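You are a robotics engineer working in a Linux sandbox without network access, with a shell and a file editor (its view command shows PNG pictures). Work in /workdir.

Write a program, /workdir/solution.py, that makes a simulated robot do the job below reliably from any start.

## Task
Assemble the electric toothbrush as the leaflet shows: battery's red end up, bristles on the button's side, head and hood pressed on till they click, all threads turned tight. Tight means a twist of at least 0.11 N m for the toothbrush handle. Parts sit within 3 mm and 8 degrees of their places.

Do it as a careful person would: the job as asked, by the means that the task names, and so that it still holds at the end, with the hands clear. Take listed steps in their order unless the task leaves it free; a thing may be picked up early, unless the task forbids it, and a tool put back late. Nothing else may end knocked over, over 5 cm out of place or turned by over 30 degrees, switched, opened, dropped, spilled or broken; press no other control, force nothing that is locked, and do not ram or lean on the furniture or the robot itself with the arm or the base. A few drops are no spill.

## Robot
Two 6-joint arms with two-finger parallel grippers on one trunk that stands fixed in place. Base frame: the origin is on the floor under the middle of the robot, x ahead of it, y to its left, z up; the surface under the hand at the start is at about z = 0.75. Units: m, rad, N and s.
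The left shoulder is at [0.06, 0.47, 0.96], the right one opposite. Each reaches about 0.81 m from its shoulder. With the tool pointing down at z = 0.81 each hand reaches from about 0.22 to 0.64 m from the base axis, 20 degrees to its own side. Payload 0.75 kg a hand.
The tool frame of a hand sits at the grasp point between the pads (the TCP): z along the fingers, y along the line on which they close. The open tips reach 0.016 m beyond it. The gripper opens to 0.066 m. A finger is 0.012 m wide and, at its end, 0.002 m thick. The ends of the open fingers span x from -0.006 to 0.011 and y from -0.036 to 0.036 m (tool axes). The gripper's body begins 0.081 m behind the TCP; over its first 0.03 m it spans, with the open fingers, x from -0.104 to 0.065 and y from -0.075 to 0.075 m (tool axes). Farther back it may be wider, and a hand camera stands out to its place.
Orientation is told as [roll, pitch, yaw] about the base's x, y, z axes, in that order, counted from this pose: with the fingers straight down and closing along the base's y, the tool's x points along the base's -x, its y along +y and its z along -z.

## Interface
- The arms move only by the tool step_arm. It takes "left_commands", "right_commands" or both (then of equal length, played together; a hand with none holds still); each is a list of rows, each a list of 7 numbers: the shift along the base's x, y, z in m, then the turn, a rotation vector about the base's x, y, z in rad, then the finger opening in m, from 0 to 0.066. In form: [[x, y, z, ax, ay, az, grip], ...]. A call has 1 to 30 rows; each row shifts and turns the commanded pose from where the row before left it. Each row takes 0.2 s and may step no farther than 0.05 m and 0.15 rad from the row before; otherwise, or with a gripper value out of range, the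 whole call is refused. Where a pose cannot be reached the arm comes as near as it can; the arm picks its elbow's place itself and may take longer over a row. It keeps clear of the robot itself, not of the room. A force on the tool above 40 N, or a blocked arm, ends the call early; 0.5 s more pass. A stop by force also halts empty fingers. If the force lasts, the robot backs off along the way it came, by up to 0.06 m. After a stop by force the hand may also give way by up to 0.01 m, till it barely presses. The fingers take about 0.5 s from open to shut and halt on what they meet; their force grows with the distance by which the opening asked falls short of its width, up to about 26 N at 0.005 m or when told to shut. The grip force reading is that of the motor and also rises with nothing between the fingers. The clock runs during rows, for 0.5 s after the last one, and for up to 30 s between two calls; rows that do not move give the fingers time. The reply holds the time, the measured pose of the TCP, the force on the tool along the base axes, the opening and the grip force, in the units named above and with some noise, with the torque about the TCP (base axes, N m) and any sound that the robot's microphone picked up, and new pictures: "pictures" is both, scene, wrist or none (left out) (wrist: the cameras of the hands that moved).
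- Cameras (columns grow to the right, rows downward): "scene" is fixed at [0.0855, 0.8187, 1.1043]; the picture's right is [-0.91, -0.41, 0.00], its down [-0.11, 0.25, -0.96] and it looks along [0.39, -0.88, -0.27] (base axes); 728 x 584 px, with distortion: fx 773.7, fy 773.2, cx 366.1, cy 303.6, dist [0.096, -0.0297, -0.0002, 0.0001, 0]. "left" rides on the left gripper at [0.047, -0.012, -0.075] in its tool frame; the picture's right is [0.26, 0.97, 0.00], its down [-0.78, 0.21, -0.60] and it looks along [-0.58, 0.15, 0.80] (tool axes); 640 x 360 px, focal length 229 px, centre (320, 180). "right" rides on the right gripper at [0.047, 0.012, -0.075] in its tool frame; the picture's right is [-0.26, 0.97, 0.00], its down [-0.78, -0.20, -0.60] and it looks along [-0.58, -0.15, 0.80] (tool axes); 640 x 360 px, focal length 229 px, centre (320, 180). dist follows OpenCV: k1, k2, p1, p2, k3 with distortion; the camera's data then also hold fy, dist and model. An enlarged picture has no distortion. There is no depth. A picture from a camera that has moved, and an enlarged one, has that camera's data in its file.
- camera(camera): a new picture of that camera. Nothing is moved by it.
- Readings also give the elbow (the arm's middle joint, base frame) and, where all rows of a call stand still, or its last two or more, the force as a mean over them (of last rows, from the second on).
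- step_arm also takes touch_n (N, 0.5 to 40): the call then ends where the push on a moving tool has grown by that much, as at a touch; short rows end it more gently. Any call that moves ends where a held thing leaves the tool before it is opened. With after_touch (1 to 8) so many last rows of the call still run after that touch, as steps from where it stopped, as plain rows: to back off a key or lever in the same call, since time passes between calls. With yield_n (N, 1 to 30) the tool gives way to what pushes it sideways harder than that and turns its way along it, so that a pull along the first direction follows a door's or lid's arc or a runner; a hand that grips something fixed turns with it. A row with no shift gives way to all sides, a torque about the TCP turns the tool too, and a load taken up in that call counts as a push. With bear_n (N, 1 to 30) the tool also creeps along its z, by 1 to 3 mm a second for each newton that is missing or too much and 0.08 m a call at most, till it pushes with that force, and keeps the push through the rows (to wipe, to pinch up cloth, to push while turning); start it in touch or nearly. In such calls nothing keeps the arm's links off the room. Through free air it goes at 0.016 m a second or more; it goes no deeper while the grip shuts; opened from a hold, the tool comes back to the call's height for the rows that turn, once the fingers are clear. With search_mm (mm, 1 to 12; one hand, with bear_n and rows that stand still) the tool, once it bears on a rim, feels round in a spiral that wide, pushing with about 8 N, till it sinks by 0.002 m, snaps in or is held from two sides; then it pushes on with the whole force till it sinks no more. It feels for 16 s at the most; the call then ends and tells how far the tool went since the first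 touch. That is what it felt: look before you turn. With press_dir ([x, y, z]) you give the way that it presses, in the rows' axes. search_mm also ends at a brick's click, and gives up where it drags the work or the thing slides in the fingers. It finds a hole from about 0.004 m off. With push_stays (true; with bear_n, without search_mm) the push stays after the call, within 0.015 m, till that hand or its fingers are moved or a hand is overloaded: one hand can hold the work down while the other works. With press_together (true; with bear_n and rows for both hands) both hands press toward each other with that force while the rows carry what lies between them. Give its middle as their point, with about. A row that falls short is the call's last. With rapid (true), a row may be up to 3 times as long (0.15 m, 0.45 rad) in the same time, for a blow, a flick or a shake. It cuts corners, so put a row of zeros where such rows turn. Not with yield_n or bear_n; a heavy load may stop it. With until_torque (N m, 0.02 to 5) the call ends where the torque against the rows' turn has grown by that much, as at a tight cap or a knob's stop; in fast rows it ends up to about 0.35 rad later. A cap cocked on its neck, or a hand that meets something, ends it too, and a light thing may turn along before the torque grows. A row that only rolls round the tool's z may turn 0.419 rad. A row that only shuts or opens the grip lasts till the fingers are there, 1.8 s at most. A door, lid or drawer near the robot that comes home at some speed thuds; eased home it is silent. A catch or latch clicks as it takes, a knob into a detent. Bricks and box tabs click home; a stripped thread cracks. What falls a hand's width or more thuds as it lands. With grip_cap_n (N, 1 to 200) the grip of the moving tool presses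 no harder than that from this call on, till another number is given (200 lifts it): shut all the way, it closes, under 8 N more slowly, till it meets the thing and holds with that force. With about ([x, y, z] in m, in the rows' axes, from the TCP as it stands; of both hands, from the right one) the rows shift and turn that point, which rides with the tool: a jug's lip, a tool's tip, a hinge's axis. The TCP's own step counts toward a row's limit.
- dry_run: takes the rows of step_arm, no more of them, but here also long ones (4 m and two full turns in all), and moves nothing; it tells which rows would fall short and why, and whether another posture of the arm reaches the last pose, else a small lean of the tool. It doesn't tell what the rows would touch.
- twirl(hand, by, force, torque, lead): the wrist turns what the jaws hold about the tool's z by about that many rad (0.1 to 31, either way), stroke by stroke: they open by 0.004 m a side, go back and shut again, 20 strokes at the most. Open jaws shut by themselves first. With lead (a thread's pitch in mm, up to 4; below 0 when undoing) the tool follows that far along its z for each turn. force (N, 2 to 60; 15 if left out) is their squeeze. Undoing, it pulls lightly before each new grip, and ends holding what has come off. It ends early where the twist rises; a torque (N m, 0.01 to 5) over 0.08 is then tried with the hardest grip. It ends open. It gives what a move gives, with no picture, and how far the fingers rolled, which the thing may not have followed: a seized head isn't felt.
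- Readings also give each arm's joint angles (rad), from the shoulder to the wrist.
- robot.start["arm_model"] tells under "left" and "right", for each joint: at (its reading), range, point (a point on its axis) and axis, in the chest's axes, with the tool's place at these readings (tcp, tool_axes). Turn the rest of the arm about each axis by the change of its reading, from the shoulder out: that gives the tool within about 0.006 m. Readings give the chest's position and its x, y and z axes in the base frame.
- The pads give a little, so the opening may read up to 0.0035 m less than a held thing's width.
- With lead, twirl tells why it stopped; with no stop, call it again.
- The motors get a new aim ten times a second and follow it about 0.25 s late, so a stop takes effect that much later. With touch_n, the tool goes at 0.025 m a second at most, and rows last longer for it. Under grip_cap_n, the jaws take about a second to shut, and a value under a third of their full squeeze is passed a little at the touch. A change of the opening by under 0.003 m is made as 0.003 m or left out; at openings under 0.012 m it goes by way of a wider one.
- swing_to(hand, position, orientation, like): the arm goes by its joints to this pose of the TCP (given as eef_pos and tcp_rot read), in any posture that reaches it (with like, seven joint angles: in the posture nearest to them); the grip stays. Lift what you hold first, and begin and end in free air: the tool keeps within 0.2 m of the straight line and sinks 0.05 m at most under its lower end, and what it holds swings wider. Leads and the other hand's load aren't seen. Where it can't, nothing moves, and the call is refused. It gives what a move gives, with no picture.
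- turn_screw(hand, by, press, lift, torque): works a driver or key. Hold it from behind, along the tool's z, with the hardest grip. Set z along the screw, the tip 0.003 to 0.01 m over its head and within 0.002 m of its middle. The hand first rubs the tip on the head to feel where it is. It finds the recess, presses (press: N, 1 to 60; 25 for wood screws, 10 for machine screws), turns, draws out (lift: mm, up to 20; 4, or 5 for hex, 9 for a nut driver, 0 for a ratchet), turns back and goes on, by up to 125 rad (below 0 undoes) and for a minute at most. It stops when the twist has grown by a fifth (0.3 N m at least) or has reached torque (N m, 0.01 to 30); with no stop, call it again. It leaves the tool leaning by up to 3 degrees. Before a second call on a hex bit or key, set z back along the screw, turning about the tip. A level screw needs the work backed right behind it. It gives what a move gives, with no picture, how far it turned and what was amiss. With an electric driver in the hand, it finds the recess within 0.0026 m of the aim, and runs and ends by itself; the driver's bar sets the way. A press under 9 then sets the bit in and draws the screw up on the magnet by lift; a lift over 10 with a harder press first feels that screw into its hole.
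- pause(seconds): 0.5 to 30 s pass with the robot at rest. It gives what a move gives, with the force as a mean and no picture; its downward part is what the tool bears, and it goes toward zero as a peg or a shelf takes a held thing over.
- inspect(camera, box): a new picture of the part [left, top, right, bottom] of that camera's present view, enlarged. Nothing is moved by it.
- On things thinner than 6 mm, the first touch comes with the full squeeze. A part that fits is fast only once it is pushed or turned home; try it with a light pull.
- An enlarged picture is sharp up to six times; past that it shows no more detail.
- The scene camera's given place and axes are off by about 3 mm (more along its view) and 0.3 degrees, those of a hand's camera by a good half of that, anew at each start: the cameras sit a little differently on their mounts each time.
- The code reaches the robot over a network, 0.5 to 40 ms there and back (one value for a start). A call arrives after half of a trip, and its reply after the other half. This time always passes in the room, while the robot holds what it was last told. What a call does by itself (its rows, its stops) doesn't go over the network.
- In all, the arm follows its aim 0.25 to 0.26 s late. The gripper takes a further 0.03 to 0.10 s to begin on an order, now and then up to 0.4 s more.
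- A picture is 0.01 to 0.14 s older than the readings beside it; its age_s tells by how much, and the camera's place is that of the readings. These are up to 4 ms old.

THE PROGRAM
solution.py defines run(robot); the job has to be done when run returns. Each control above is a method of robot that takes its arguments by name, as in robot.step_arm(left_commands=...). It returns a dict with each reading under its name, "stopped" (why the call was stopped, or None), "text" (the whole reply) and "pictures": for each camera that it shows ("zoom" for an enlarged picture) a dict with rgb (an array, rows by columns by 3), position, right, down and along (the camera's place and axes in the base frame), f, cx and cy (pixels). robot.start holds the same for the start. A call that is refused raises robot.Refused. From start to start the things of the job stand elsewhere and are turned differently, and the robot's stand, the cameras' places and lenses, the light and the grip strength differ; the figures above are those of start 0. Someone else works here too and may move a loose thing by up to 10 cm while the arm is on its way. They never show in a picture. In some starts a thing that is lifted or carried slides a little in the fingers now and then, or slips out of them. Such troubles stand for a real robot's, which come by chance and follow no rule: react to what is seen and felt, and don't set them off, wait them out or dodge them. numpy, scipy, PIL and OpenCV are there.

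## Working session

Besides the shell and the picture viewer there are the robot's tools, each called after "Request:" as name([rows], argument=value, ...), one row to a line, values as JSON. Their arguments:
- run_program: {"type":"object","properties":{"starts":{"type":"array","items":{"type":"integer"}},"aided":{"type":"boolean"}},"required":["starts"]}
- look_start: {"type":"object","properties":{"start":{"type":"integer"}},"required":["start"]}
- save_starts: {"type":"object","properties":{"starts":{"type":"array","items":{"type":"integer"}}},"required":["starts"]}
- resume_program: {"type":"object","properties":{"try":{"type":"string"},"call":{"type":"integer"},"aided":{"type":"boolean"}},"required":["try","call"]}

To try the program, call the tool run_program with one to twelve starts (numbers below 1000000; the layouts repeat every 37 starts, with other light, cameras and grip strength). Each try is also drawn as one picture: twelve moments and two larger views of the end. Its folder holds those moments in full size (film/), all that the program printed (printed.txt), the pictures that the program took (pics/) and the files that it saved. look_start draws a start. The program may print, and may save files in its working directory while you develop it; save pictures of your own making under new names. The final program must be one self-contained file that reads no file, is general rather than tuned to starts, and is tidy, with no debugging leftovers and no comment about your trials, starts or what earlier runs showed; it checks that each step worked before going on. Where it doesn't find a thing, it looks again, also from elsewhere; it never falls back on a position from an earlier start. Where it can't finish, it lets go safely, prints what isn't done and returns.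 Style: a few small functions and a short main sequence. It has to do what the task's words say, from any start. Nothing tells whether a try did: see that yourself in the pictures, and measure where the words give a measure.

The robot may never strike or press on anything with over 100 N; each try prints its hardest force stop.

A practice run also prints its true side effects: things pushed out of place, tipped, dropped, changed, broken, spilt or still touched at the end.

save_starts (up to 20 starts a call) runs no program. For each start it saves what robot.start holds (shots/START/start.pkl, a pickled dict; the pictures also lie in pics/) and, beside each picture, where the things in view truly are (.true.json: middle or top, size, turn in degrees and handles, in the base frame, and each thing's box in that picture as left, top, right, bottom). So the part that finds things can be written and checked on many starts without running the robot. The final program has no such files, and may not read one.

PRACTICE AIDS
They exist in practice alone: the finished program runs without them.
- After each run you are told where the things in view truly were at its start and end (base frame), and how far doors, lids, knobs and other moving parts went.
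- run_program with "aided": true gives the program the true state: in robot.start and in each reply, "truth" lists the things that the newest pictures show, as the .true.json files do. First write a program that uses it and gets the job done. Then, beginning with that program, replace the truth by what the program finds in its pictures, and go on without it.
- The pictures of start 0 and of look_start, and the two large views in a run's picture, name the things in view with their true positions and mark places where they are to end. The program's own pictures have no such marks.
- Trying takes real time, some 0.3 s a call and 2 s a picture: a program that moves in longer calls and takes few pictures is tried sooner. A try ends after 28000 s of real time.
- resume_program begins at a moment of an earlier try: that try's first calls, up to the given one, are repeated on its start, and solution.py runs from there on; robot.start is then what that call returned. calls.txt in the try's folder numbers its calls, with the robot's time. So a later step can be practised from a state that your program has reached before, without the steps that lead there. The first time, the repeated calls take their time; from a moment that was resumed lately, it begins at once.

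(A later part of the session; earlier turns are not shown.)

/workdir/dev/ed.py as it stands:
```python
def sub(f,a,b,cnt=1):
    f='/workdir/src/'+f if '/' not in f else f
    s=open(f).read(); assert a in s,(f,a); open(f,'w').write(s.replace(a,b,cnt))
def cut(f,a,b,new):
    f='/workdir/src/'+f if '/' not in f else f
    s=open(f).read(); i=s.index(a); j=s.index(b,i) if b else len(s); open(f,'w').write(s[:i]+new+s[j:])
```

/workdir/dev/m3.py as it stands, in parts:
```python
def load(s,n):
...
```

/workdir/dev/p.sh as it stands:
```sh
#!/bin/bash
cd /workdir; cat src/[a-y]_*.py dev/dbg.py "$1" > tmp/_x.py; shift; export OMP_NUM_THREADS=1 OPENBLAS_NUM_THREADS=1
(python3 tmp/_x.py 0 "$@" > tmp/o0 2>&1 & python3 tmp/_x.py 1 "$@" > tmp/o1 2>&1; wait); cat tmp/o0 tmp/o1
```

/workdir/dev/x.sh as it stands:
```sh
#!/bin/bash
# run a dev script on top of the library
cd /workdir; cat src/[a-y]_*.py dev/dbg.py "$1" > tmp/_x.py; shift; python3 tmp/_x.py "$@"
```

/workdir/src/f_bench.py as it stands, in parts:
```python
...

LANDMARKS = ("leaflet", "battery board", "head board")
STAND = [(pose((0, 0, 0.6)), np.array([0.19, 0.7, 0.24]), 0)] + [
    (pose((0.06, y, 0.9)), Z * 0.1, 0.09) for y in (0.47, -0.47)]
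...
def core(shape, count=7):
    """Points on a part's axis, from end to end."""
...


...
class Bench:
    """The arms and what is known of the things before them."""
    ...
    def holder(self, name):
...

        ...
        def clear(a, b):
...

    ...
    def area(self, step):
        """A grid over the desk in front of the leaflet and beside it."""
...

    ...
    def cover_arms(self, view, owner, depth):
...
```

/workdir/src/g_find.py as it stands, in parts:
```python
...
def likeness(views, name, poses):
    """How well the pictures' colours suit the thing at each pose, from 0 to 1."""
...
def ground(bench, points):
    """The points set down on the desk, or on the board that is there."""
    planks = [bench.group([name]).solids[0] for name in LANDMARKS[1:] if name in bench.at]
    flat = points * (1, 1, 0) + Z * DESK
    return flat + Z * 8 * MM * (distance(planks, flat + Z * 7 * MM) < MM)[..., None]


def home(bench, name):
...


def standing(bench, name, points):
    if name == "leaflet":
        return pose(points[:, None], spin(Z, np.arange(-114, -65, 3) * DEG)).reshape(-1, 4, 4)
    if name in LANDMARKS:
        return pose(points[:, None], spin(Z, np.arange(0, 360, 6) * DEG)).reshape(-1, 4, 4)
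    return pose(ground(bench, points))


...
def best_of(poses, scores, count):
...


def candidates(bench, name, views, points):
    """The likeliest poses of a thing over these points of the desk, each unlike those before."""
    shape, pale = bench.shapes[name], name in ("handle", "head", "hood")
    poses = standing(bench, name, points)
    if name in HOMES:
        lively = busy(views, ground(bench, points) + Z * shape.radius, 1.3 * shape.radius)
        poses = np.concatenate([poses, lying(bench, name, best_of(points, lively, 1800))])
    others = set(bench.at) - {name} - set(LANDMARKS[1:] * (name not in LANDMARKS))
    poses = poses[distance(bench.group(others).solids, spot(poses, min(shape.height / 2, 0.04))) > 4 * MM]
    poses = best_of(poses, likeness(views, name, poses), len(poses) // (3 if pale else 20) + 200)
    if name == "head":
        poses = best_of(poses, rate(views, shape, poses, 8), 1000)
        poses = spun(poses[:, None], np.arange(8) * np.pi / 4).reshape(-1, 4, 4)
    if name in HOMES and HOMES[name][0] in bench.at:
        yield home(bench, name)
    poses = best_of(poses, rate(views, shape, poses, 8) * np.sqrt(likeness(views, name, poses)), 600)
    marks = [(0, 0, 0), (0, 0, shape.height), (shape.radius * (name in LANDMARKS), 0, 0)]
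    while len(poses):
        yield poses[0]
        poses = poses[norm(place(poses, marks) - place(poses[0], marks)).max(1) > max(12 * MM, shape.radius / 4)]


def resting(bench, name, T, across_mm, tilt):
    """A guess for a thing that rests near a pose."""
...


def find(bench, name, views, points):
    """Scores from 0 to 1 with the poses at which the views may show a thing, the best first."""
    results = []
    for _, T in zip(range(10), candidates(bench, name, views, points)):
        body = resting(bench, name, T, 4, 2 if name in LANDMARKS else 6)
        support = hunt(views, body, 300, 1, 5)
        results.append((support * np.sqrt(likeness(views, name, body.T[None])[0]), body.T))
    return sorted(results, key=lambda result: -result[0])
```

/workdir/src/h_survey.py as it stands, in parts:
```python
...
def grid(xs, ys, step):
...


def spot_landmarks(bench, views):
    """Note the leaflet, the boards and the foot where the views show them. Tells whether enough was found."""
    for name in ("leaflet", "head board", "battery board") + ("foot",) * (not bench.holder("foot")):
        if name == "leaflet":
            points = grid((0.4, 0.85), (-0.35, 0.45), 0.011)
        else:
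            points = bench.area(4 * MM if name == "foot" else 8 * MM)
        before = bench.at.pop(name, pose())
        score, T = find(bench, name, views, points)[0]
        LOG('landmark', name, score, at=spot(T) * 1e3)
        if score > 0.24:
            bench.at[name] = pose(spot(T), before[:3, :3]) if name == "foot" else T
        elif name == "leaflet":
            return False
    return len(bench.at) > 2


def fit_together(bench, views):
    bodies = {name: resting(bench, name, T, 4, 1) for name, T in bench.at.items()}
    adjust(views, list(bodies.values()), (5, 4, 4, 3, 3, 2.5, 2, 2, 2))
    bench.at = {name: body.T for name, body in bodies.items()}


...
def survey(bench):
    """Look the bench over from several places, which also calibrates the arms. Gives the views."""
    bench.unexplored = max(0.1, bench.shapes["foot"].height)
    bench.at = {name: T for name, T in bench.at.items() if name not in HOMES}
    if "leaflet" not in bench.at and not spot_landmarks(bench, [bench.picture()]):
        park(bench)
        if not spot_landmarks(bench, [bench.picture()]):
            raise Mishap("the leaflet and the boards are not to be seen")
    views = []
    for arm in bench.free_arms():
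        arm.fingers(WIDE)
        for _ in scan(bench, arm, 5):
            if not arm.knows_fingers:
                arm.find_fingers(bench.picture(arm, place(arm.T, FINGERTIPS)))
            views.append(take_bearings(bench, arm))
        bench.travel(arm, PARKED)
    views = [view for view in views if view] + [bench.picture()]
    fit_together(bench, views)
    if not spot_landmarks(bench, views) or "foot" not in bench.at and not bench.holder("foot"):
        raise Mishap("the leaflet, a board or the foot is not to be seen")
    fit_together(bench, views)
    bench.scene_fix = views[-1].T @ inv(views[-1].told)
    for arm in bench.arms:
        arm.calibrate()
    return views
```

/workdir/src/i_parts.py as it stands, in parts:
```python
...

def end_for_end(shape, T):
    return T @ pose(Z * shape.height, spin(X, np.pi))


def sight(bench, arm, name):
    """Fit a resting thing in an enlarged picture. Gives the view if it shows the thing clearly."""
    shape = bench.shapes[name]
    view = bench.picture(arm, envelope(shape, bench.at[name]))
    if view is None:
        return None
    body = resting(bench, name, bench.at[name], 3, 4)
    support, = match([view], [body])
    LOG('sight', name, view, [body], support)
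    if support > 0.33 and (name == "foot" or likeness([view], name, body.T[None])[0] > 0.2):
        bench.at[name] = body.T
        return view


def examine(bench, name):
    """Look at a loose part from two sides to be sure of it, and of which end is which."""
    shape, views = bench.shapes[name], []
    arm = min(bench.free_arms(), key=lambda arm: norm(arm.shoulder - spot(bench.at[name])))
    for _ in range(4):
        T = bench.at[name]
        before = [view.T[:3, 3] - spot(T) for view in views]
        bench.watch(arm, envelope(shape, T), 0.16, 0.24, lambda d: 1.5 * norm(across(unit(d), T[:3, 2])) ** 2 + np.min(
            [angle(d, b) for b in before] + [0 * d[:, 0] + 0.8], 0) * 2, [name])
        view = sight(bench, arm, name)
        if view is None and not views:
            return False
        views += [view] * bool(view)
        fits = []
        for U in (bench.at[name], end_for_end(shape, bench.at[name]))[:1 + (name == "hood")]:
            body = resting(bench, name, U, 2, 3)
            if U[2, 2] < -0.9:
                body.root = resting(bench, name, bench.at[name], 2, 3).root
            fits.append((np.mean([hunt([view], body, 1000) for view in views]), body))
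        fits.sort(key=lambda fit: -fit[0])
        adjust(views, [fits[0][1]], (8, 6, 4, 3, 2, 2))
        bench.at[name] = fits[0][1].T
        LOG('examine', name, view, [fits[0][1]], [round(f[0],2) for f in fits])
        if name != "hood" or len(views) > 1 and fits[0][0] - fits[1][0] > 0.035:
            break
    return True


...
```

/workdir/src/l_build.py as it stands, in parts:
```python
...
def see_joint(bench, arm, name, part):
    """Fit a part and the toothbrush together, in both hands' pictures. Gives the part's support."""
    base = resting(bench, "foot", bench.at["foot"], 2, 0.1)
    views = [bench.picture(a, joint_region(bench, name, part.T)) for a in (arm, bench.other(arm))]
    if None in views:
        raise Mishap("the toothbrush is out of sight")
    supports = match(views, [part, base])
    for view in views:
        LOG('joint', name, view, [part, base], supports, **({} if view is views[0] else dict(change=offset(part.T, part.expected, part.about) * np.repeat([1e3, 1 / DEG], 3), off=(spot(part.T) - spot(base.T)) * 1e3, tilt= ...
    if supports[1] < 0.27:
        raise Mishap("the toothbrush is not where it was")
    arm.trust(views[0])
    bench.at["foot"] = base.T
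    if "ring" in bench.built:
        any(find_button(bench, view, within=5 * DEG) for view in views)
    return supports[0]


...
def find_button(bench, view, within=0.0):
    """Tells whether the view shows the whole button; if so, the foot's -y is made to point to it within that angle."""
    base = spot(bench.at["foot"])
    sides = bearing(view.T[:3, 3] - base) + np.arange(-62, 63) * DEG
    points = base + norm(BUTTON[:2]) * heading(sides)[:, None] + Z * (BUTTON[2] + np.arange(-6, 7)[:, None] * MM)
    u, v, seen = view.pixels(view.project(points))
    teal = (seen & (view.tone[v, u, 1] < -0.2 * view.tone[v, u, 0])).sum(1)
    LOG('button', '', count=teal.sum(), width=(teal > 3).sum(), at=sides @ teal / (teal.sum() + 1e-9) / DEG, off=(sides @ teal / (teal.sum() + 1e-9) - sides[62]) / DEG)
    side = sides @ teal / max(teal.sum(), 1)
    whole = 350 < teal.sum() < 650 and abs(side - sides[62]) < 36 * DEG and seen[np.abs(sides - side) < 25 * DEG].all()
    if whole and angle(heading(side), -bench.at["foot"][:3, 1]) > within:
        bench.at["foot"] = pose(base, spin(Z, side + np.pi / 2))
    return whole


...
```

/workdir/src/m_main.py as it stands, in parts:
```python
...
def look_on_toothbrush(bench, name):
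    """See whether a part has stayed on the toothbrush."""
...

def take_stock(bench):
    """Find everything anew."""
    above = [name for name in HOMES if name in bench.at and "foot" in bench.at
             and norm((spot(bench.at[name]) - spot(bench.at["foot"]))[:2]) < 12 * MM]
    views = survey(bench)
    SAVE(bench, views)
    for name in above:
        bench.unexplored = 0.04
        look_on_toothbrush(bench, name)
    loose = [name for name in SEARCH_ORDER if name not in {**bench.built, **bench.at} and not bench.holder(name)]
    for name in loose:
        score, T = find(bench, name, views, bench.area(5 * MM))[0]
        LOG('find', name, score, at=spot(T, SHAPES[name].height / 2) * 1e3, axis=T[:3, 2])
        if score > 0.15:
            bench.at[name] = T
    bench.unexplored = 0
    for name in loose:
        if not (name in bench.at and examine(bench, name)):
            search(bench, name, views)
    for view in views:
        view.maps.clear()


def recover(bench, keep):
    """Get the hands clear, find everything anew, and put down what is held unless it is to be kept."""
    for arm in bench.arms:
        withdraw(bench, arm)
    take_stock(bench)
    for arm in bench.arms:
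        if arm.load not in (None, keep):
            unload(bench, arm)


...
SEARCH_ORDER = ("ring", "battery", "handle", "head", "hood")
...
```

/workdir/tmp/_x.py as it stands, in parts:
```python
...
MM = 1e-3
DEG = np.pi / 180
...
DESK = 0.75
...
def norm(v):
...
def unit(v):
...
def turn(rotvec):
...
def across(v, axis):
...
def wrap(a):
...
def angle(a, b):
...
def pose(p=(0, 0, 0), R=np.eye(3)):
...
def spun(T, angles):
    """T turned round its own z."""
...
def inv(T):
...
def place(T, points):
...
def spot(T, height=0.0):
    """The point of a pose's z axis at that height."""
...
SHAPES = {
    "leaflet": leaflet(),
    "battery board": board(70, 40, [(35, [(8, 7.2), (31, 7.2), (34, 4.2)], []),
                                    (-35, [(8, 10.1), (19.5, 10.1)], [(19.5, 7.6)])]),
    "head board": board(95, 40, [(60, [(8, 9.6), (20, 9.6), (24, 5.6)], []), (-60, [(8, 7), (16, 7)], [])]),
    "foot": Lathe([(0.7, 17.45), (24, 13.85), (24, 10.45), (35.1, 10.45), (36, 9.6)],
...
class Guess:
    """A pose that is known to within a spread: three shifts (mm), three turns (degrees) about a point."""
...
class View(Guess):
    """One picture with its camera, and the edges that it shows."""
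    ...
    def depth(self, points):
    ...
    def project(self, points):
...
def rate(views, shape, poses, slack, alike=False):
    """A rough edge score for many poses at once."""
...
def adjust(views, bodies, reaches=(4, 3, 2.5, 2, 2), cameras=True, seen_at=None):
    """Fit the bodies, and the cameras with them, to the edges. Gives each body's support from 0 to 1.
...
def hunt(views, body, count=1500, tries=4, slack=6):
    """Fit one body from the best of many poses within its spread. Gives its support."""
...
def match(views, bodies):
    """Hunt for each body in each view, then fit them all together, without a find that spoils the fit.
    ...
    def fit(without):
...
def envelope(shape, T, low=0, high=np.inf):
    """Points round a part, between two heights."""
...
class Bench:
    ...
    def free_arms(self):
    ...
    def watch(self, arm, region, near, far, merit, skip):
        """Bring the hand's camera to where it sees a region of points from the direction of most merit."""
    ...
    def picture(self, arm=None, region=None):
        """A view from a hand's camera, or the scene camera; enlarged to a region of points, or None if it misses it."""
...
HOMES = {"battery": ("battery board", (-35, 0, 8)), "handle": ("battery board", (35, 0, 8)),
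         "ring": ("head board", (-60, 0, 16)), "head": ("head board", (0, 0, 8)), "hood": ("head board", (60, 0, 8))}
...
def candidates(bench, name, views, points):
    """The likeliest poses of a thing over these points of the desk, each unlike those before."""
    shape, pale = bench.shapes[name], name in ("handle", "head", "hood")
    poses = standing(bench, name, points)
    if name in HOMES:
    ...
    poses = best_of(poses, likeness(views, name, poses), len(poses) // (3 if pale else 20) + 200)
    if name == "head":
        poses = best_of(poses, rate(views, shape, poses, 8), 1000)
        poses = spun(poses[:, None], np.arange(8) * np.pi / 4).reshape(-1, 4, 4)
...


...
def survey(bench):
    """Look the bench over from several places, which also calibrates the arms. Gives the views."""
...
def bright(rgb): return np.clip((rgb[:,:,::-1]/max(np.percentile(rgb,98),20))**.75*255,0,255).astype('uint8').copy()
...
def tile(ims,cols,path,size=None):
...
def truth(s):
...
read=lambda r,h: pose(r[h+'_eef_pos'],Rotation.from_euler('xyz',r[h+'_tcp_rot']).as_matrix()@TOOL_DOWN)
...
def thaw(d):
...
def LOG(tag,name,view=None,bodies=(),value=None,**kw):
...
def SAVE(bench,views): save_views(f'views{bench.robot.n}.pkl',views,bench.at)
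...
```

View /workdir/tmp/a.png

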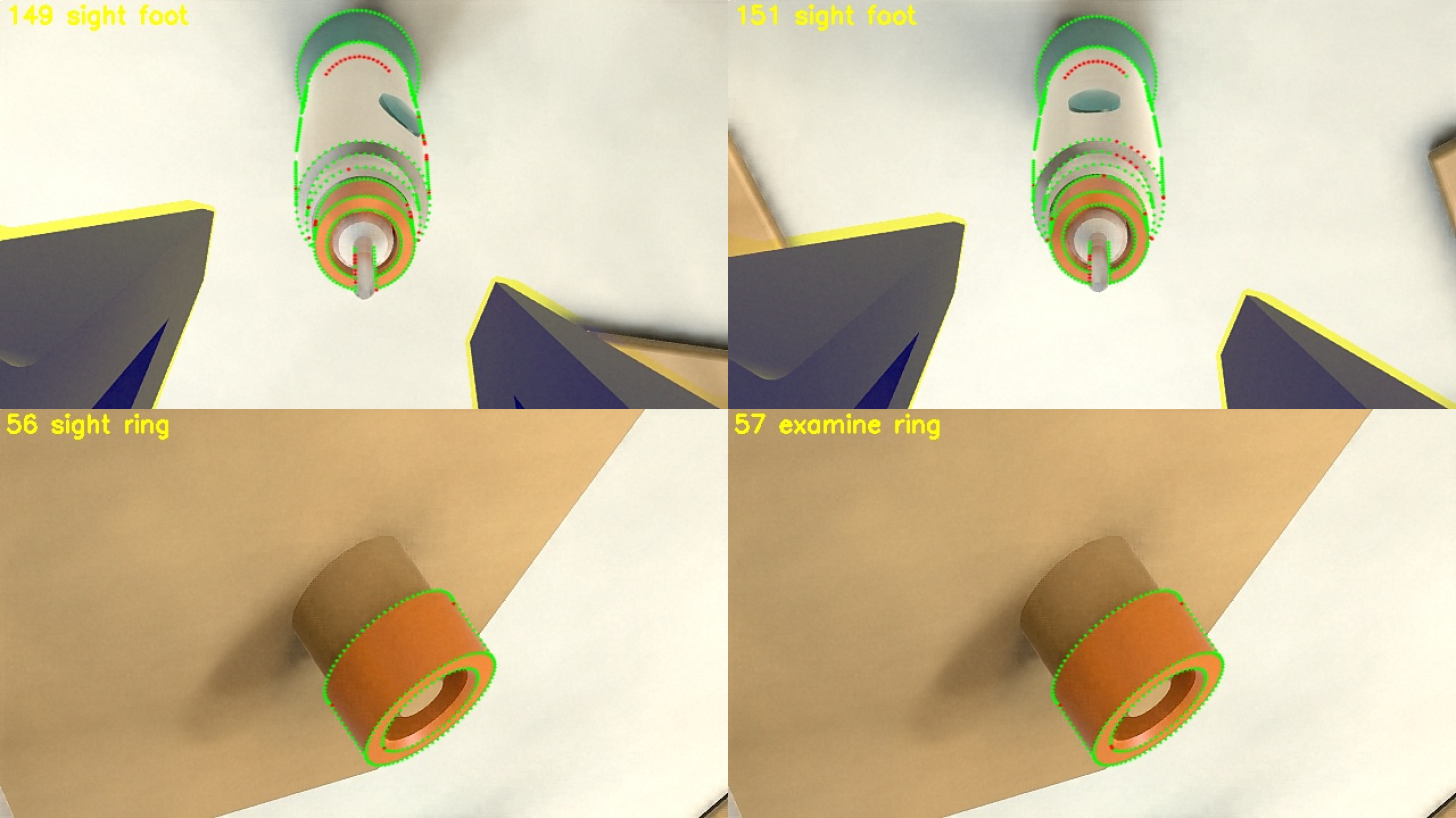

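```bash
cd /workdir; ls runs/*/views*.pkl | sed 's/.*start//; s/\/.*//' | awk '{print $1%37}' | sort -n | uniq | tr '\n' ' '; echo; grep -h "twist \|- roll" runs/04[0-2]*/log.txt | grep -v "twist  -\?0.0[0-9] F=\[[^]]*,-\?[0-9]\.[0-9]\]" | sed 's/^- //' | paste - - | cut -c1-130 | head -0; for d in runs/04[0-2]*; do echo $d; grep -h "twist \|- roll" $d/log.txt | sed 's/^- //; s/roll  //; s/ //g' | tr '\n' ' ' | sed 's/twist/ →/g; s/z=\([0-9.]*\)/z\1\n/g' | awk 'NR>2' | cut -c1-120; done 2>/dev/null | head -60
cat > dev/t8.py <<'EOF'
for s in range(37):
    th=truth(s); L=th['leaflet']; F=pose([*L['centre'][:2],DESK],turn(Z*L['yaw']*DEG)); out=f"{s:2d} L({L['centre'][0]:.2f},{L['centre'][1]:.2f}) {L['yaw']:4.0f}"
    for n in('battery board','head board','foot','battery','handle','ring','head','hood'):
        if n not in th: out+=f' {n[:2]} -'; continue
        t=th[n]; p=place(inv(F),t['centre'])*1e3
        if n in HOMES and t['tilt']<20: out+=f' {n[:2]}^'
        else: out+=f" {n[:2]}({p[0]:.0f},{p[1]:.0f}"+(f",{wrap((t['yaw']-L['yaw'])*DEG)/DEG:.0f})" if 'board' in n else ')')
    print(out)
EOF
dev/x.sh dev/t8.py
```

```text
0 1 5 8 10 11 12 
runs/040_start42
 [0.05,0.09,0.2,0.17,0.17,0.16]  →0.14F=[-3.1,-3.2,23.9]z100.6
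 [0.23,0.26,0.29,0.22,0.2,0.2]  →0.23F=[-2.7,-3.8,28.7]z101.7
 [0.05,0.07,0.03,0.07,0.01,0.05]  →0.04F=[1.1,1.2,-0.4]z103.8
 
runs/040_start49
runs/041_start37
 [0.07,0.1,0.16,0.22,0.19,0.17]  →0.15F=[-5.8,3.9,25.6]z101.2
 [0.2,0.24,0.23,0.25,0.21,0.21]  →0.22F=[0.9,-0.3,31.0]z101.1
 
runs/041_start38
 [0.01,0.03,0.11,0.1,0.13,0.15]  →0.09F=[1.6,-1.3,25.8]z102.0
 [0.15,0.09,0.2,0.11,0.12,0.11]  →0.13F=[-2.6,3.4,27.3]z101.7
 [0.18,0.18,0.15,0.19,0.17,0.19]  →0.18F=[-2.3,2.1,31.2]z100.0
 
runs/041_start45
 [0.0,0.07,0.2,0.24,0.2,0.17]  →0.15F=[0.1,1.5,23.5]z102.7
 [0.18,0.16,0.1,0.18,0.17,0.17]  →0.16F=[0.7,-1.4,27.0]z96.1
 [0.02,0.02,0.0,0.05,0.01,0.06]  →0.03F=[-3.0,3.5,-0.8]z104.4
 
runs/041_start47
 [0.0,0.02,0.14,0.16,0.06,0.08]  →0.08F=[3.4,-2.6,23.8]z99.8
 [0.18,0.17,0.15,0.18,0.18,0.17]  →0.17F=[-3.9,5.2,25.7]z99.1
 
runs/041_start48
runs/041_start49
runs/042_start48
 [0.17,0.22,0.2,0.21,0.22,0.22,0.22]  →0.21F=[-2.4,2.1,26.6]z101.6
 [-0.02,0.03,-0.0,0.02,0.02,0.05,0.04]  →0.02F=[-0.9,1.0,-1.2]z103.3
 
runs/042_start49
 [0.11,0.15,0.18,0.14,0.18,0.14,0.15]  →0.15F=[-1.3,2.2,26.4]z103.1
 [0.01,-0.0,0.02,-0.01,-0.01,0.0,0.03] [0.2,0.14,0.19,0.18,0.12,0.18,0.22]  →0.18F=[9.2,-10.8,30.3]z105.4
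 [0.02,0.02,0.03,0.0,0.04,0.07,0.05]  →0.03F=[-7.1,8.4,-3.4]z104.9
 
runs/042_start75
 [0.1,0.14,0.11,0.19,0.1,0.12,0.11]  →0.12F=[0.3,0.6,28.2]z101.8
 [0.15,0.12,0.17,0.17,0.11,0.17,0.1]  →0.14F=[-3.2,4.5,30.4]z100.8
 [0.17,0.13,0.15,0.18,0.13,0.17,0.12]  →0.15F=[-1.2,2.1,30.7]z96.4
 
runs/042_start82
 0 L(0.67,0.14)  -90 ba(-162,-219,3) he(165,-232,0) fo(-18,-201) ba(-166,-152) ha(-213,-246) ri^ he^ ho(99,-119)
 1 L(0.56,0.09)  -90 ba(-160,-195,0) he(215,-225,18) fo(25,-188) ba(-258,-170) ha(-178,-144) ri^ he^ ho(201,-187)
 2 L(0.66,0.12)  -91 ba(-174,-195,-4) he(192,-209,17) fo(-9,-176) ba^ ha(-121,-120) ri^ he^ ho(249,-218)
 3 L(0.61,0.07)  -90 ba(-170,-226,-18) he(115,-211,1) fo(-24,-188) ba^ ha(-142,-139) ri^ he^ ho(242,-197)
 4 L(0.67,0.14)  -90 ba(-160,-195,0) he(210,-188,-12) fo(-7,-165) ba^ ha(-226,-221) ri^ he^ ho(315,-75)
 5 L(0.55,0.00)  -87 ba(-150,-182,2) he(179,-175,-3) fo(35,-182) ba^ ha(-90,-215) ri^ he^ ho(254,-264)
 6 L(0.55,0.02)  -91 ba(-236,-198,-2) he(128,-192,-20) fo(-44,-138) ba^ ha(-203,-233) ri^ he^ ho(187,-190)
 7 L(0.61,0.14)  -90 ba(-160,-195,0) he(167,-210,8) fo(-24,-172) ba^ ha(-119,-147) ri^ he^ ho^
 8 L(0.55,0.05)  -88 ba(-216,-173,-9) he(148,-201,13) fo(-23,-162) ba(-71,-151) ha(-137,-289) ri^ he^ ho^
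 9 L(0.51,0.12)  -92 ba(-143,-203,30) he(193,-180,1) fo(25,-137) ba^ ha(-185,-144) ri^ he^ ho(238,-201)
10 L(0.63,-0.05)  -90 ba(-212,-202,8) he(152,-171,9) fo(-33,-158) ba^ ha(-40,-237) ri^ he^ ho(197,-205)
11 L(0.69,0.17)  -87 ba(-185,-185,-11) he(127,-211,12) fo(-39,-144) ba^ ha(-147,-171) ri^ he^ ho(217,-213)
12 L(0.67,-0.01)  -90 ba(-150,-204,-28) he(142,-196,-4) fo(2,-150) ba^ ha(-140,-184) ri^ he^ ho(143,-158)
13 L(0.55,-0.06)  -92 ba(-276,-196,-16) he(90,-178,1) fo(-101,-180) ba^ ha(-269,-192) ri^ he^ ho(178,-191)
14 L(0.56,0.19)  -90 ba(-148,-228,-8) he(158,-217,9) fo(19,-160) ba(-139,-163) ha(-195,-108) ri^ he^ ho(233,-127)
15 L(0.61,0.07)  -91 ba(-143,-180,3) he(187,-167,7) fo(25,-173) ba^ ha(-110,-324) ri^ he^ ho(224,-192)
16 L(0.66,-0.04)  -89 ba(-212,-180,-10) he(140,-194,-1) fo(-29,-178) ba(-273,-236) ha(-217,-168) ri^ he^ ho(132,-230)
17 L(0.52,-0.01)  -90 ba(-160,-224,-18) he(153,-175,7) fo(2,-199) ba^ ha(-126,-155) ri^ he^ ho(268,-252)
18 L(0.67,0.09)  -90 ba(-194,-229,-4) he(211,-181,-8) fo(19,-161) ba^ ha(-167,-206) ri^ he^ ho(256,-307)
19 L(0.56,0.14)  -91 ba(-179,-199,10) he(174,-224,-8) fo(26,-146) ba^ ha(-58,-112) ri^ he^ ho(179,-193)
20 L(0.67,0.04)  -90 ba(-175,-244,-7) he(195,-240,-23) fo(15,-175) ba(-80,-230) ha(-62,-324) ri^ he^ ho(163,-116)
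21 L(0.55,0.02)  -93 ba(-139,-184,6) he(154,-190,10) fo(-8,-153) ba^ ha(-84,-317) ri^ he^ ho(150,-157)
22 L(0.65,0.19)  -92 ba(-108,-183,4) he(184,-185,4) fo(28,-161) ba^ ha(-169,-202) ri^ he^ ho(243,-76)
23 L(0.55,-0.06)  -90 ba(-222,-196,3) he(172,-167,8) fo(-75,-168) ba(-115,-216) ha(-303,-207) ri^ he^ ho(210,-199)
24 L(0.56,0.02)  -91 ba(-198,-228,13) he(175,-209,-7) fo(-30,-196) ba^ ha(-193,-145) ri^ he^ ho(78,-190)
25 L(0.61,0.14)  -90 ba(-164,-189,0) he(142,-214,-16) fo(-8,-194) ba(-132,-255) ha(-106,-161) ri^ he^ ho(225,-216)
26 L(0.61,0.08)  -89 ba(-167,-189,0) he(224,-187,3) fo(25,-169) ba(-131,-124) ha(-177,-236) ri^ he^ ho(301,-206)
27 L(0.67,-0.01)  -90 ba(-162,-241,4) he(141,-202,2) fo(-8,-168) ba^ ha(-154,-224) ri^ he^ ho(202,-238)
28 L(0.56,0.11)  -90 ba(-168,-219,12) he(216,-232,-7) fo(40,-172) ba(-197,-158) ha(-129,-177) ri^ he^ ho(274,-213)
29 L(0.60,0.04)  -89 ba(-148,-168,-2) he(188,-207,-4) fo(-4,-155) ba^ ha(-84,-187) ri^ he^ ho^
30 L(0.55,0.06)  -91 ba(-224,-215,1) he(57,-178,0) fo(-101,-161) ba^ ha(-162,-207) ri^ he^ ho(160,-203)
31 L(0.56,0.14)  -90 ba(-136,-209,3) he(197,-222,17) fo(16,-157) ba^ ha(-137,-206) ri^ he^ ho(240,-172)
32 L(0.56,0.09)  -90 ba(-143,-194,16) he(142,-208,-11) fo(-2,-196) ba^ ha(-163,-170) ri^ he^ ho(100,-158)
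33 L(0.56,0.14)  -91 ba(-195,-187,19) he(184,-229,-25) fo(-6,-163) ba(-203,-264) ha(-273,-144) ri^ he^ ho(66,-149)
34 L(0.56,0.10)  -90 ba(-196,-171,-10) he(196,-229,-6) fo(-2,-199) ba(-94,-162) ha(-192,-302) ri^ he^ ho(42,-222)
35 L(0.52,0.09)  -90 ba(-131,-211,20) he(170,-195,0) fo(-12,-182) ba^ ha(-125,-114) ri^ he^ ho(256,-133)
36 L(0.56,0.16)  -90 ba(-166,-217,8) he(119,-195,-2) fo(-46,-179) ba^ ha(-144,-145) ri^ he^ ho(159,-165)
```

```bash
cd /workdir; cat > dev/t9.py <<'EOF'
ims=[]
for s in map(int,sys.argv[1:]):
    st=pickle.load(open(f'shots/{s}/start.pkl','rb')); v=View(st['pictures']['scene']); th=truth(s); L=th['leaflet']; F=pose([*L['centre'][:2],DESK],turn(Z*L['yaw']*DEG))
    im=bright(v.rgb)
    for x in range(-400,401,50):
        for y in range(-350,-99,50):
            p=place(F,np.array([x,y,0])*MM)
            if v.depth(p)>.05: cv2.circle(im,tuple(np.rint(v.project(p)).astype(int).tolist()),4 if x%100==0 and y%100==0 else 2,(0,0,255) if abs(x)==300 or y==-300 else (255,0,0),-1)
    cv2.putText(im,str(s),(5,150),0,1,(0,255,255),2); ims.append(im[110:])
tile(ims,4,'tmp/a.png',(480,320))
EOF
dev/x.sh dev/t9.py 8 0 1 2 3 4 5 6 9 10 13 30
```

```text
(no output)
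```

View /workdir/tmp/a.png

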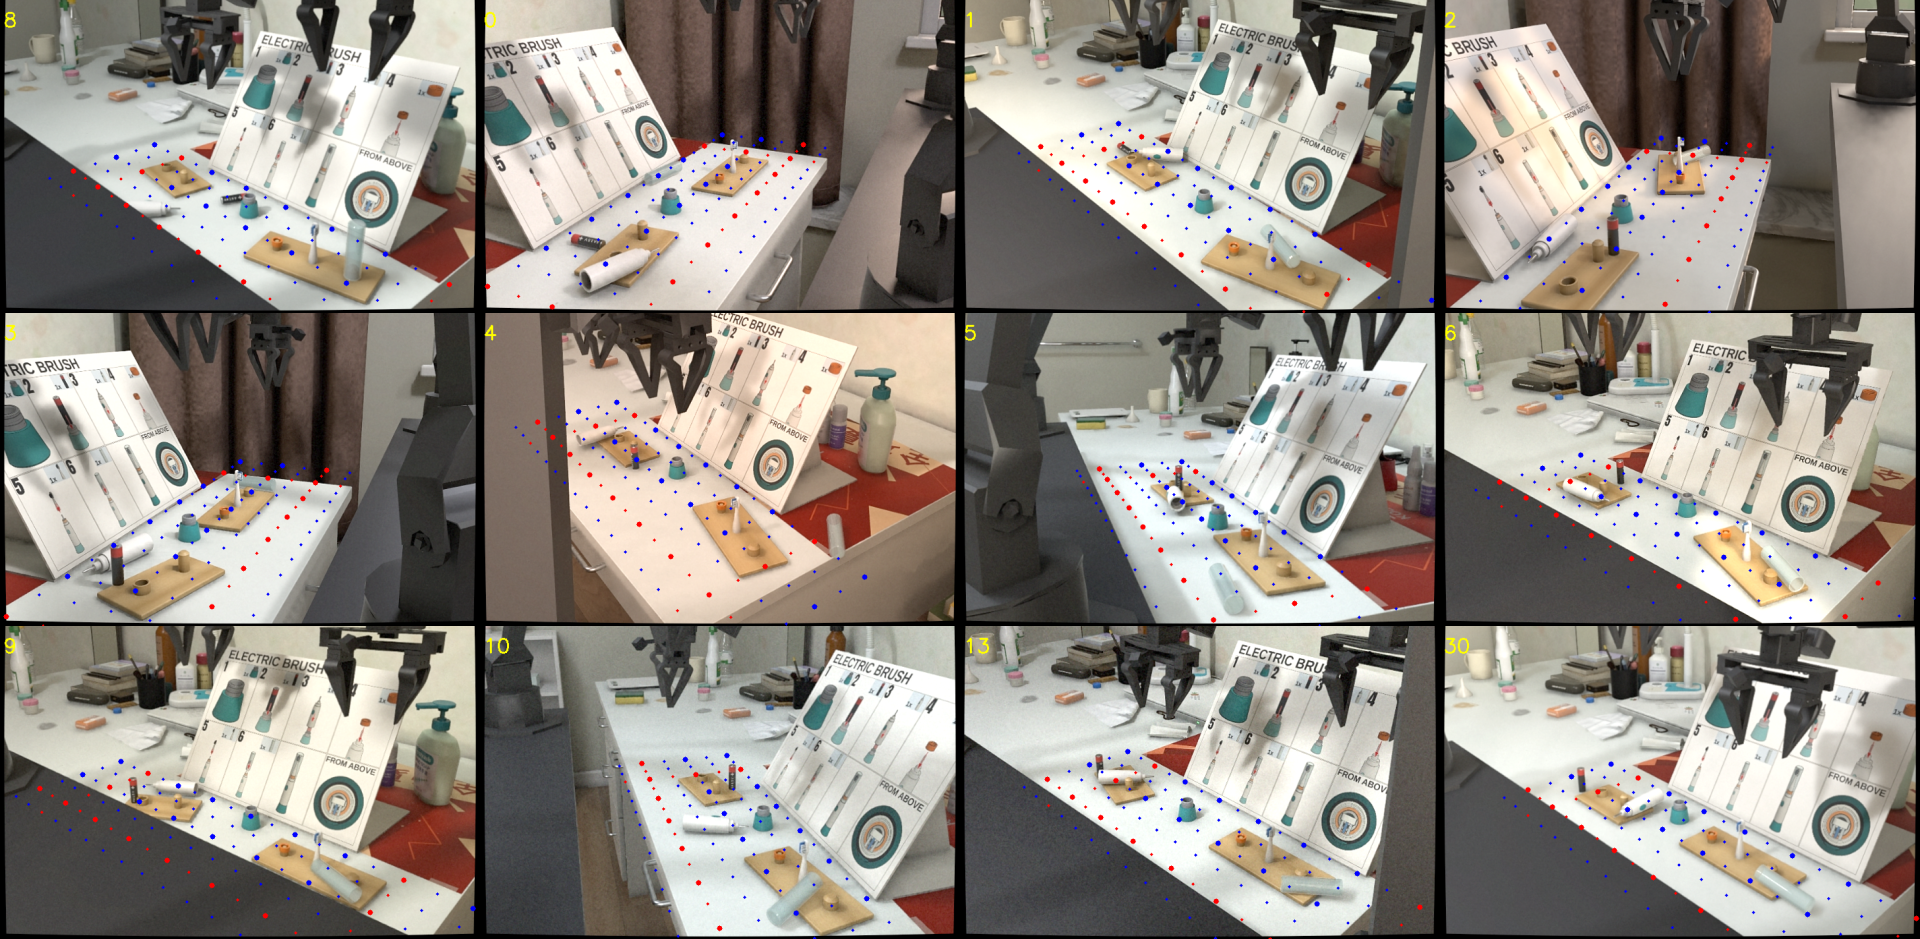

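```bash
cd /workdir; grep -B16 -m1 "MISHAP" runs/042_start49/log.txt | cut -c1-260 | grep -v "joint\|adv"; grep -h " sight " runs/04[0-2]*/log.txt | awk '{print $3, $4}' | sort | awk '{a[$1]=a[$1]" "$2*100} END{for(k in a) print k, a[k]}' | cut -c1-330; grep -h "button" runs/04[0-2]*/log.txt | awk -F'[= ]+' '$4>60{print $4"/"$6"/"int($10)}' | uniq | tr '\n' ' ' | cut -c1-900
```

```text
- twist  0.04 F=[0.3,-1.3,22.9] z=103.6
- clasp  miss=[0.32,0.7,-0.63] tilt=[0.16,0.32]
- gap handle gap=23.5 force=32.9
- roll  [0.11, 0.15, 0.18, 0.14, 0.18, 0.14, 0.15]
- twist  0.15 F=[-1.3,2.2,26.4] z=103.1
- clasp  miss=[-1.0,0.0,4.0] tilt=[-0.21,0.84]
- gap handle gap=24.0 force=33.2
   !346 step_arm {'stopped': 'stopped in row 2 (left hand): the force on the tool passed its limit at 40 N (the readings are from after the stop); the commanded pose is now the measured one', 'stopped in row 2 (left hand)': 'the force on the tool passed its li
   MISHAP @346 Mishap('the left arm stopped: stopped in row 2 (left hand): the force on the tool passed its limit at 40 N (the readings are from after the stop); the commanded pose is now the measured one') screw_tight:1750 twist_handle:1726 steer:710 follow:7
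battery  43 48 49 49 50 51 52 53 54 54 54 54 56 56 56 57 57 57 57 58 58 58 58 59 59 60 60 60 61 61 61 62 62 63 63 63 63 64 64 65 65 65 65 67 69 69
foot  10 58 60 61 61 62 62 62 62 62 63 63 64 65 65 65 66 66 66 67 67 67 68 69 69 69 69 70 70 70 70 70 70 70 70 71 71 71 71 71 71 71 71 71 71 71 72 72 72 72 73 73 73 73 73 73 73 73 74 74 75 75 75 76
ring  10 10 11 13 14 15 15 15 15 16 18 18 18 19 20 22 26 26 26 27 28 29 57 61 61 61 62 62 63 63 65 66 67 68 69 69 70 70 71 71 71 71 72 72 72 72 73 73 73 74 74 75 75 75
hood  4 27 34 36 38 39 39 42 44 44 46 46 47 47 48 48 49 49 49 51 51 51 51 52 52 52 52 52 53 53 53 53 54 54 54 55 55 55 56 56 56 57 57 57 57 57 57 57 57 58 58 58 58 58 59 59 59 59 59 59 60 60 60 61 61 61 62 62 62 62 62 62 63 63 63 64 64 64 64 64 65 65 65 65 65 65 65 65 66 66 67 70 72
head  9 20 20 28 30 35 37 42 43 47 48 49 52 54 57 57 59 59 59 59 60 61 62 62 62 63 63 63 64 64 64 65 65 65 65 65 66 66 66 66 66 67 68 68 69 69 71
handle  3 9 9 9 9 10 10 11 11 11 11 12 13 15 18 20 30 50 51 52 53 54 56 57 57 58 58 59 59 59 60 60 60 61 61 61 61 62 63 63 63 63 63 64 64 66 66 66 69
234.0/20.0/53 471.0/42.0/8 484.0/42.0/0 Mishap('the/is/0 372.0/39.0/-26 Mishap('the/is/0 417.0/36.0/45 459.0/41.0/-11 Mishap('the/is/0 400.0/34.0/46 466.0/41.0/-12 477.0/41.0/-6 352.0/37.0/23 378.0/39.0/27 413.0/40.0/27 63.0/0.0/21 359.0/44.0/28 234.0/40.0/24 137.0/26.0/-20 Mishap('the/is/0 302.0/27.0/50 452.0/41.0/0 497.0/43.0/4 88.0/1.0/4 361.0/30.0/-48 353.0/40.0/2 361.0/30.0/-48 477.0/40.0/2 487.0/42.0/4 426.0/41.0/-14 478.0/43.0/-13 512.0/43.0/-11 507.0/43.0/-11 511.0/43.0/-12 492.0/43.0/-11 510.0/43.0/-11 503.0/43.0/-11 507.0/43.0/-10 507.0/43.0/-11 495.0/42.0/-11 509.0/43.0/-10 505.0/43.0/-10 504.0/42.0/-10 505.0/42.0/-10 503.0/43.0/-10 504.0/42.0/-10 503.0/43.0/-9 62.0/8.0/58 458.0/43.0/24 484.0/41.0/-1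 440.0/40.0/9 190.0/17.0/55 464.0/40.0/9 476.0/41.0/9 483.0/42.0/8 236.0/29.0/-35 278.0/37.0/0 Mishap('the/is/0 
```

```bash
cd /workdir; cat > tmp/ed1.py <<'EOF'
from ed import *
# landmarks
sub('f_bench.py','LANDMARKS = ("leaflet", "battery board", "head board")\n','BOARDS = ("battery board", "head board")\nLANDMARKS = ("leaflet", *BOARDS)\n')
import re,glob
for f in glob.glob('/workdir/src/*.py'):
    s=open(f).read(); open(f,'w').write(s.replace('LANDMARKS[1:]','BOARDS'))
cut('h_survey.py','def spot_landmarks','def fit_together','''def spot_landmarks(bench, views):
    """Note the leaflet, the boards and the foot where the views show them. Tells whether the first three were found."""
    before, bench.at = bench.at.get("foot", pose()), {}
    score, T = find(bench, "leaflet", views, grid((0.4, 0.85), (-0.35, 0.45), 0.011))[0]
    LOG('landmark', 'leaflet', score, at=spot(T) * 1e3)
    if score < 0.24:
        return False
    bench.at["leaflet"] = T
    pairs = itertools.product(*(find(bench, name, views, bench.area(8 * MM)) for name in BOARDS))
    pair = max(pairs, key=lambda p: p[0][0] + p[1][0] - (norm(spot(p[0][1]) - spot(p[1][1])) < 0.12))
    LOG('landmark', 'boards', [p[0] for p in pair], at=[spot(p[1]) * 1e3 for p in pair])
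    bench.at.update({name: T for name, (score, T) in zip(BOARDS, pair) if score > 0.24})
    if not bench.holder("foot"):
        score, T = find(bench, "foot", views, bench.area(4 * MM))[0]
        LOG('landmark', 'foot', score, at=spot(T) * 1e3)
        if score > 0.24:
            bench.at["foot"] = pose(spot(T), before[:3, :3])
    return len(bench.at) > 2


''')
sub('h_survey.py','''    if not spot_landmarks(bench, views) or "foot" not in bench.at and not bench.holder("foot"):
''','''    spot_landmarks(bench, views)
    if len(bench.at) + bool(bench.holder("foot")) < 4:
''')
sub('h_survey.py',"Tells whether the first three were found.","Tells whether enough was found.")
# finding
cut('g_find.py','    if name in HOMES and HOMES[name][0] in bench.at:','    poses = best_of(poses, rate(views, shape, poses, 8) * np','')
cut('g_find.py','def find(',None,'''def find(bench, name, views, points, hints=()):
    """Scores with the poses at which the views may show a thing, the best first; the hinted poses are favoured."""
    results = []
    for k, T in enumerate([*hints, *itertools.islice(candidates(bench, name, views, points), 9)]):
        body = resting(bench, name, T, 4, 2 if name in LANDMARKS else 6)
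        score = hunt(views, body, 300, 1, 5) * np.sqrt(likeness(views, name, body.T[None])[0])
        results.append((score * (1.35 if k < len(hints) else 1), body.T))
    return sorted(results, key=lambda result: -result[0])


def places(bench, name, views, last):
    """Where a loose part may be, the likeliest first, given the pose at which it was last."""
    shape, found = SHAPES[name], []
    for score, T in find(bench, name, views, bench.area(5 * MM), [home(bench, name), *last]):
        if at_home(bench, name, T):
            T = home(bench, name)
        if score > 0.15 and all(norm(place(T, core(shape, 2)) - place(U, core(shape, 2))).max() > 0.02 for U in found):
            LOG('find', name, score, at=spot(T, shape.height / 2) * 1e3, axis=T[:3, 2])
            found.append(T)
    return found[:5]
''')
sub('g_find.py','''def standing(''','''def at_home(bench, name, T):
    return T[2, 2] > 0.9 and norm((spot(T) - spot(home(bench, name)))[:2]) < 12 * MM


def standing(''')
EOF
PYTHONPATH=dev python3 tmp/ed1.py; cat > dev/t10.py <<'EOF'
class R: Refused=KeyError
L=[]; LOG=lambda *a,**k: L.append(a[2])
for s in range(int(sys.argv[1]),37,2):
    r=R(); r.start=pickle.load(open(f'shots/{s}/start.pkl','rb')); b=Bench(r); th=truth(s); v=View(r.start['pictures']['scene']); b.cover_arms(v,None,np.inf); L.clear()
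    ok=spot_landmarks(b,[v]); print(s,ok,np.round(np.hstack(L),2),[int(norm((spot(T)-th[n]['centre'])[:2])*1e3) for n,T in b.at.items() if n in th],flush=True)
EOF
time dev/p.sh dev/t10.py
```

```text
0 True [0.42 0.37 0.56 0.51] [6, 342, 6, 6]
2 True [0.38 0.49 0.46 0.51] [3, 6, 6, 6]
4 True [0.47 0.39 0.45 0.5 ] [5, 9, 4, 6]
6 True [0.51 0.38 0.36 0.5 ] [5, 6, 6, 7]
8 True [0.51 0.54 0.46 0.48] [8, 5, 5, 5]
10 True [0.48 0.47 0.42 0.5 ] [5, 6, 3, 4]
12 True [0.41 0.26 0.3  0.42] [21, 266, 127, 12]
14 True [0.41 0.52 0.46 0.53] [1, 5, 4, 6]
16 True [0.4  0.33 0.3  0.43] [14, 6, 6, 6]
18 True [0.47 0.43 0.6  0.47] [5, 423, 7, 7]
20 True [0.4  0.46 0.54 0.54] [9, 4, 3, 4]
22 True [0.52 0.45 0.59 0.49] [4, 271, 7, 5]
24 True [0.54 0.53 0.56 0.53] [3, 2, 1, 2]
26 True [0.57 0.42 0.46 0.49] [8, 5, 5, 6]
28 True [0.38 0.48 0.42 0.53] [10, 6, 5, 5]
30 True [0.41 0.45 0.49 0.54] [7, 7, 4, 7]
32 True [0.39 0.34 0.4  0.45] [4, 1, 5, 4]
34 True [0.54 0.62 0.52 0.53] [5, 7, 8, 7]
36 True [0.45 0.63 0.56 0.53] [14, 8, 6, 9]
1 True [0.54 0.53 0.5  0.56] [2, 0, 1, 1]
3 True [0.33 0.45 0.4  0.46] [20, 9, 12, 12]
5 True [0.39 0.39 0.44 0.5 ] [9, 13, 5, 8]
7 True [0.35 0.46 0.59 0.52] [2, 2, 0, 2]
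9 True [0.42 0.35 0.47 0.49] [10, 10, 7, 9]
11 True [0.33 0.47 0.58 0.48] [16, 0, 0, 0]
13 True [0.41 0.32 0.38 0.49] [1, 7, 6, 6]
15 True [0.49 0.3  0.44 0.47] [2, 302, 3, 3]
17 True [0.42 0.32 0.46 0.49] [5, 13, 7, 8]
19 True [0.48 0.42 0.38 0.54] [9, 1, 2, 2]
21 True [0.57 0.58 0.46 0.46] [2, 1, 0, 1]
23 True [0.38 0.36 0.37 0.4 ] [10, 372, 5, 5]
25 True [0.37 0.41 0.52 0.47] [18, 11, 11, 11]
27 True [0.41 0.32 0.38 0.46] [18, 77, 12, 13]
29 True [0.46 0.39 0.4  0.56] [14, 10, 4, 6]
31 True [0.42 0.38 0.25 0.51] [7, 4, 2, 3]
33 True [0.54 0.54 0.52 0.51] [5, 4, 3, 4]
35 True [0.45 0.44 0.59 0.49] [13, 13, 9, 12]
real	0m55.239s
user	1m46.031s
sys	0m0.867s
```

```bash
cd /workdir; cat > tmp/ed2.py <<'EOF'
from ed import *
cut('i_parts.py','def sight(',None,'''def respin(views, body, span):
    """Try the head at spins up to so many degrees off, as its tufts also fit one row aside. Gives the support."""
    fits = []
    for T in spun(body.T, np.arange(-span, span + 1, 3) * DEG):
        trial = Guess(T, spot(T, 20 * MM), (0.6, 0.6, 1, 1, 1, 1), body.shape)
        fits.append((adjust(views, [trial], (5, 4, 3, 2.5, 2, 2), cameras=False)[0], trial.T))
    supports, poses = zip(*fits)
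    LOG('respin', '', [max(supports), np.median(supports)], by=3 * np.argmax(supports) - span)
    if max(supports) > np.median(supports) + 0.06:
        body.T = poses[np.argmax(supports)]
    return max(supports)


def sight(bench, arm, name):
    """Fit a resting thing in an enlarged picture. Gives the support and the view."""
    view = bench.picture(arm, envelope(bench.shapes[name], bench.at[name]))
    if view is None:
        return 0, None
    fits = []
    for across_mm, tilt in ((3, 4), (2, 10), (7, 4)):
        view.T, body = view.expected, resting(bench, name, bench.at[name], across_mm, tilt)
        support, = match([view], [body])
        if name == "head":
            support = respin([view], body, 45)
        fits.append((support * (name == "foot" or likeness([view], name, body.T[None])[0] > 0.2), body.T, view.T))
        if fits[-1][0] > CLEAR:
            break
    support, T, view.T = max(fits, key=lambda fit: fit[0])
    LOG('sight', name, view, [Guess(T, spot(T), 1, body.shape)], [fit[0] for fit in fits])
    if support > FAIR:
        bench.at[name] = T
    return support, view


def find_open_end(bench, views):
    """Fit the hood both ways round and take the better. Gives by how much it is better."""
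    T, fits = bench.at["hood"], []
    for U in (T, end_for_end(SHAPES["hood"], T)):
        body = resting(bench, "hood", U, 2, 3)
        fits.append((np.mean([hunt([view], body, 1000) for view in views]), body))
    (worse, _), (better, body) = sorted(fits, key=lambda fit: fit[0])
    adjust(views, [body], (8, 6, 4, 3, 2, 2))
    LOG('ends', 'hood', views[-1], [body], [better, worse])
    bench.at["hood"] = body.T
    return better - worse


def examine(bench, name):
    """Look closely at a loose part; at a lying hood from several sides, to tell its ends apart. Gives the support."""
    arm = min(bench.free_arms(), key=lambda arm: norm(arm.shoulder - spot(bench.at[name])))
    best, views = 0, []
    for _ in range(4):
        T = bench.at[name]
        before = [view.T[:3, 3] - spot(T) for view in views]
        bench.watch(arm, envelope(SHAPES[name], T), 0.16, 0.24, lambda d: 1.5 * norm(across(unit(d), T[:3, 2])) ** 2 + np.min(
            [angle(d, b) for b in before] + [0 * d[:, 0] + 0.8], 0) * 2, [name])
        support, view = sight(bench, arm, name)
        best, views = max(best, support), views + [view] * (support > FAIR)
        if name != "hood" or not views or at_home(bench, name, bench.at[name]):
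            break
        if find_open_end(bench, views) > 0.035 and len(views) > 1:
            break
    return best


def search(bench, name, poses):
    """Examine these places till one clearly shows the part; else take the best, if it is fair."""
    best = FAIR
    found = {}
    for bench.at[name] in poses:
        support, T = examine(bench, name), bench.at.pop(name)
        if support > best:
            best, found = support, {name: T}
        if best > CLEAR:
            break
    bench.at.update(found)
''')
sub('i_parts.py','def end_for_end','FAIR, CLEAR = 0.33, 0.47\n\n\ndef end_for_end')
sub('i_parts.py','''    best = FAIR
    found = {}
''','''    best, found = FAIR, {}
''')
sub('k_handling.py','''    view = sight(bench, arm, name)
    if view is None:
''','''    support, view = sight(bench, arm, name)
    if support <= FAIR:
''')
cut('m_main.py','def take_stock','def recover','''def take_stock(bench):
    """Find everything anew."""
    last = {name: T for name, T in bench.at.items() if name in HOMES}
    above = [name for name, T in last.items() if norm((spot(T) - spot(bench.at.get("foot", pose())))[:2]) < 12 * MM]
    views = survey(bench)
    SAVE(bench, views)
    for name in above:
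        bench.unexplored = 0.04
        look_on_toothbrush(bench, name)
    likely = {}
    for name in SEARCH_ORDER:
        if name not in {**bench.built, **bench.at} and not bench.holder(name):
            likely[name] = places(bench, name, views, [last[name]] if name in last.keys() - above else [])
            bench.at.update(zip([name], likely[name]))
    bench.unexplored = 0
    views.clear()
    for name, poses in likely.items():
        search(bench, name, poses)


''')
# spin of the head at the toothbrush
sub('l_build.py','''    supports = match(views, [part, base])
''','''    supports = match(views, [part, base])
    if name == "head":
        respin(views, part, 24)
''')
sub('l_build.py','''    if "ring" in bench.built:
''','''    if name == "head":
''')
cut('l_build.py','    teal = (seen &','    if whole and','''    redness = view.tone[v, u, 1] / view.tone[v, u, 0]
    teal = (seen & (redness < np.percentile(redness, 75) - 0.1)).sum(1)
    side = sides @ teal / max(teal.sum(), 1)
    LOG('button', '', count=teal.sum(), width=(teal > 3).sum(), at=side / DEG, off=(side - sides[62]) / DEG)
    near = np.abs(sides - side) < 25 * DEG
    whole = 300 < teal.sum() < min(700, 1.1 * teal[near].sum()) and abs(side - sides[62]) < 36 * DEG and seen[near].all()
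''')
EOF
PYTHONPATH=dev python3 tmp/ed2.py; cat > dev/t11.py <<'EOF'
import re
b=Bench.__new__(Bench)
for run in sorted(glob.glob('runs/04[0-2]*')):
    lines=open(run+'/log.txt').read().split('\n'); out=[]
    for i,l in enumerate(lines):
        if l.startswith('- button') and 'sight foot' in lines[i-1]:
            n=int(lines[i-1].split()[0]); v,B=pickle.load(open(f'{run}/v{n:03d}.pkl','rb')); v=thaw(v); b.at={'foot':B[0][0]}; K={}
            LOG=lambda *a,**k: K.update(k)
            w=find_button(b,v)
            if K['count']>20: out.append(f"{'+' if w else '-'}{K['count']}/{K['width']}/{K['at']:.1f}/{K['off']:.0f}(old {' '.join(re.findall(r'=(-?[0-9.]+)',l)[0:3:2])})")
    print(run[5:],' '.join(out))
EOF
dev/x.sh dev/t11.py
```

```text
040_start42 -254/22/-83.7/53(old 234.0 -83.0) +541/45/-70.4/9(old 471.0 -70.7) +519/44/-125.6/-1(old 484.0 -125.7)
040_start49 
041_start37 
041_start38 
041_start45 +536/45/-7.8/-29(old 372.0 -6.0) -449/36/-108.9/45(old 417.0 -108.3) +536/43/-105.2/-11(old 459.0 -105.1) -431/35/-110.0/46(old 400.0 -109.4) +534/44/-105.6/-12(old 466.0 -105.6) +518/43/-104.9/-7(old 477.0 -104.7)
041_start47 +416/41/117.3/-25(old 137.0 121.9)
041_start48 
041_start49 
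042_start48 -329/27/-90.5/50(old 302.0 -90.2) +537/44/-80.5/1(old 452.0 -80.8) +510/43/158.3/4(old 497.0 158.4)
042_start49 -68/9/-92.5/59(old 62.0 -92.5) +552/46/-69.4/25(old 458.0 -69.7) +513/44/-127.9/-2(old 484.0 -128.0)
042_start75 -543/45/-11.5/-40(old 236.0 -6.8) -55/7/-32.7/60(old 20.0 -31.1) +542/44/-11.9/1(old 278.0 -12.4)
042_start82 
```

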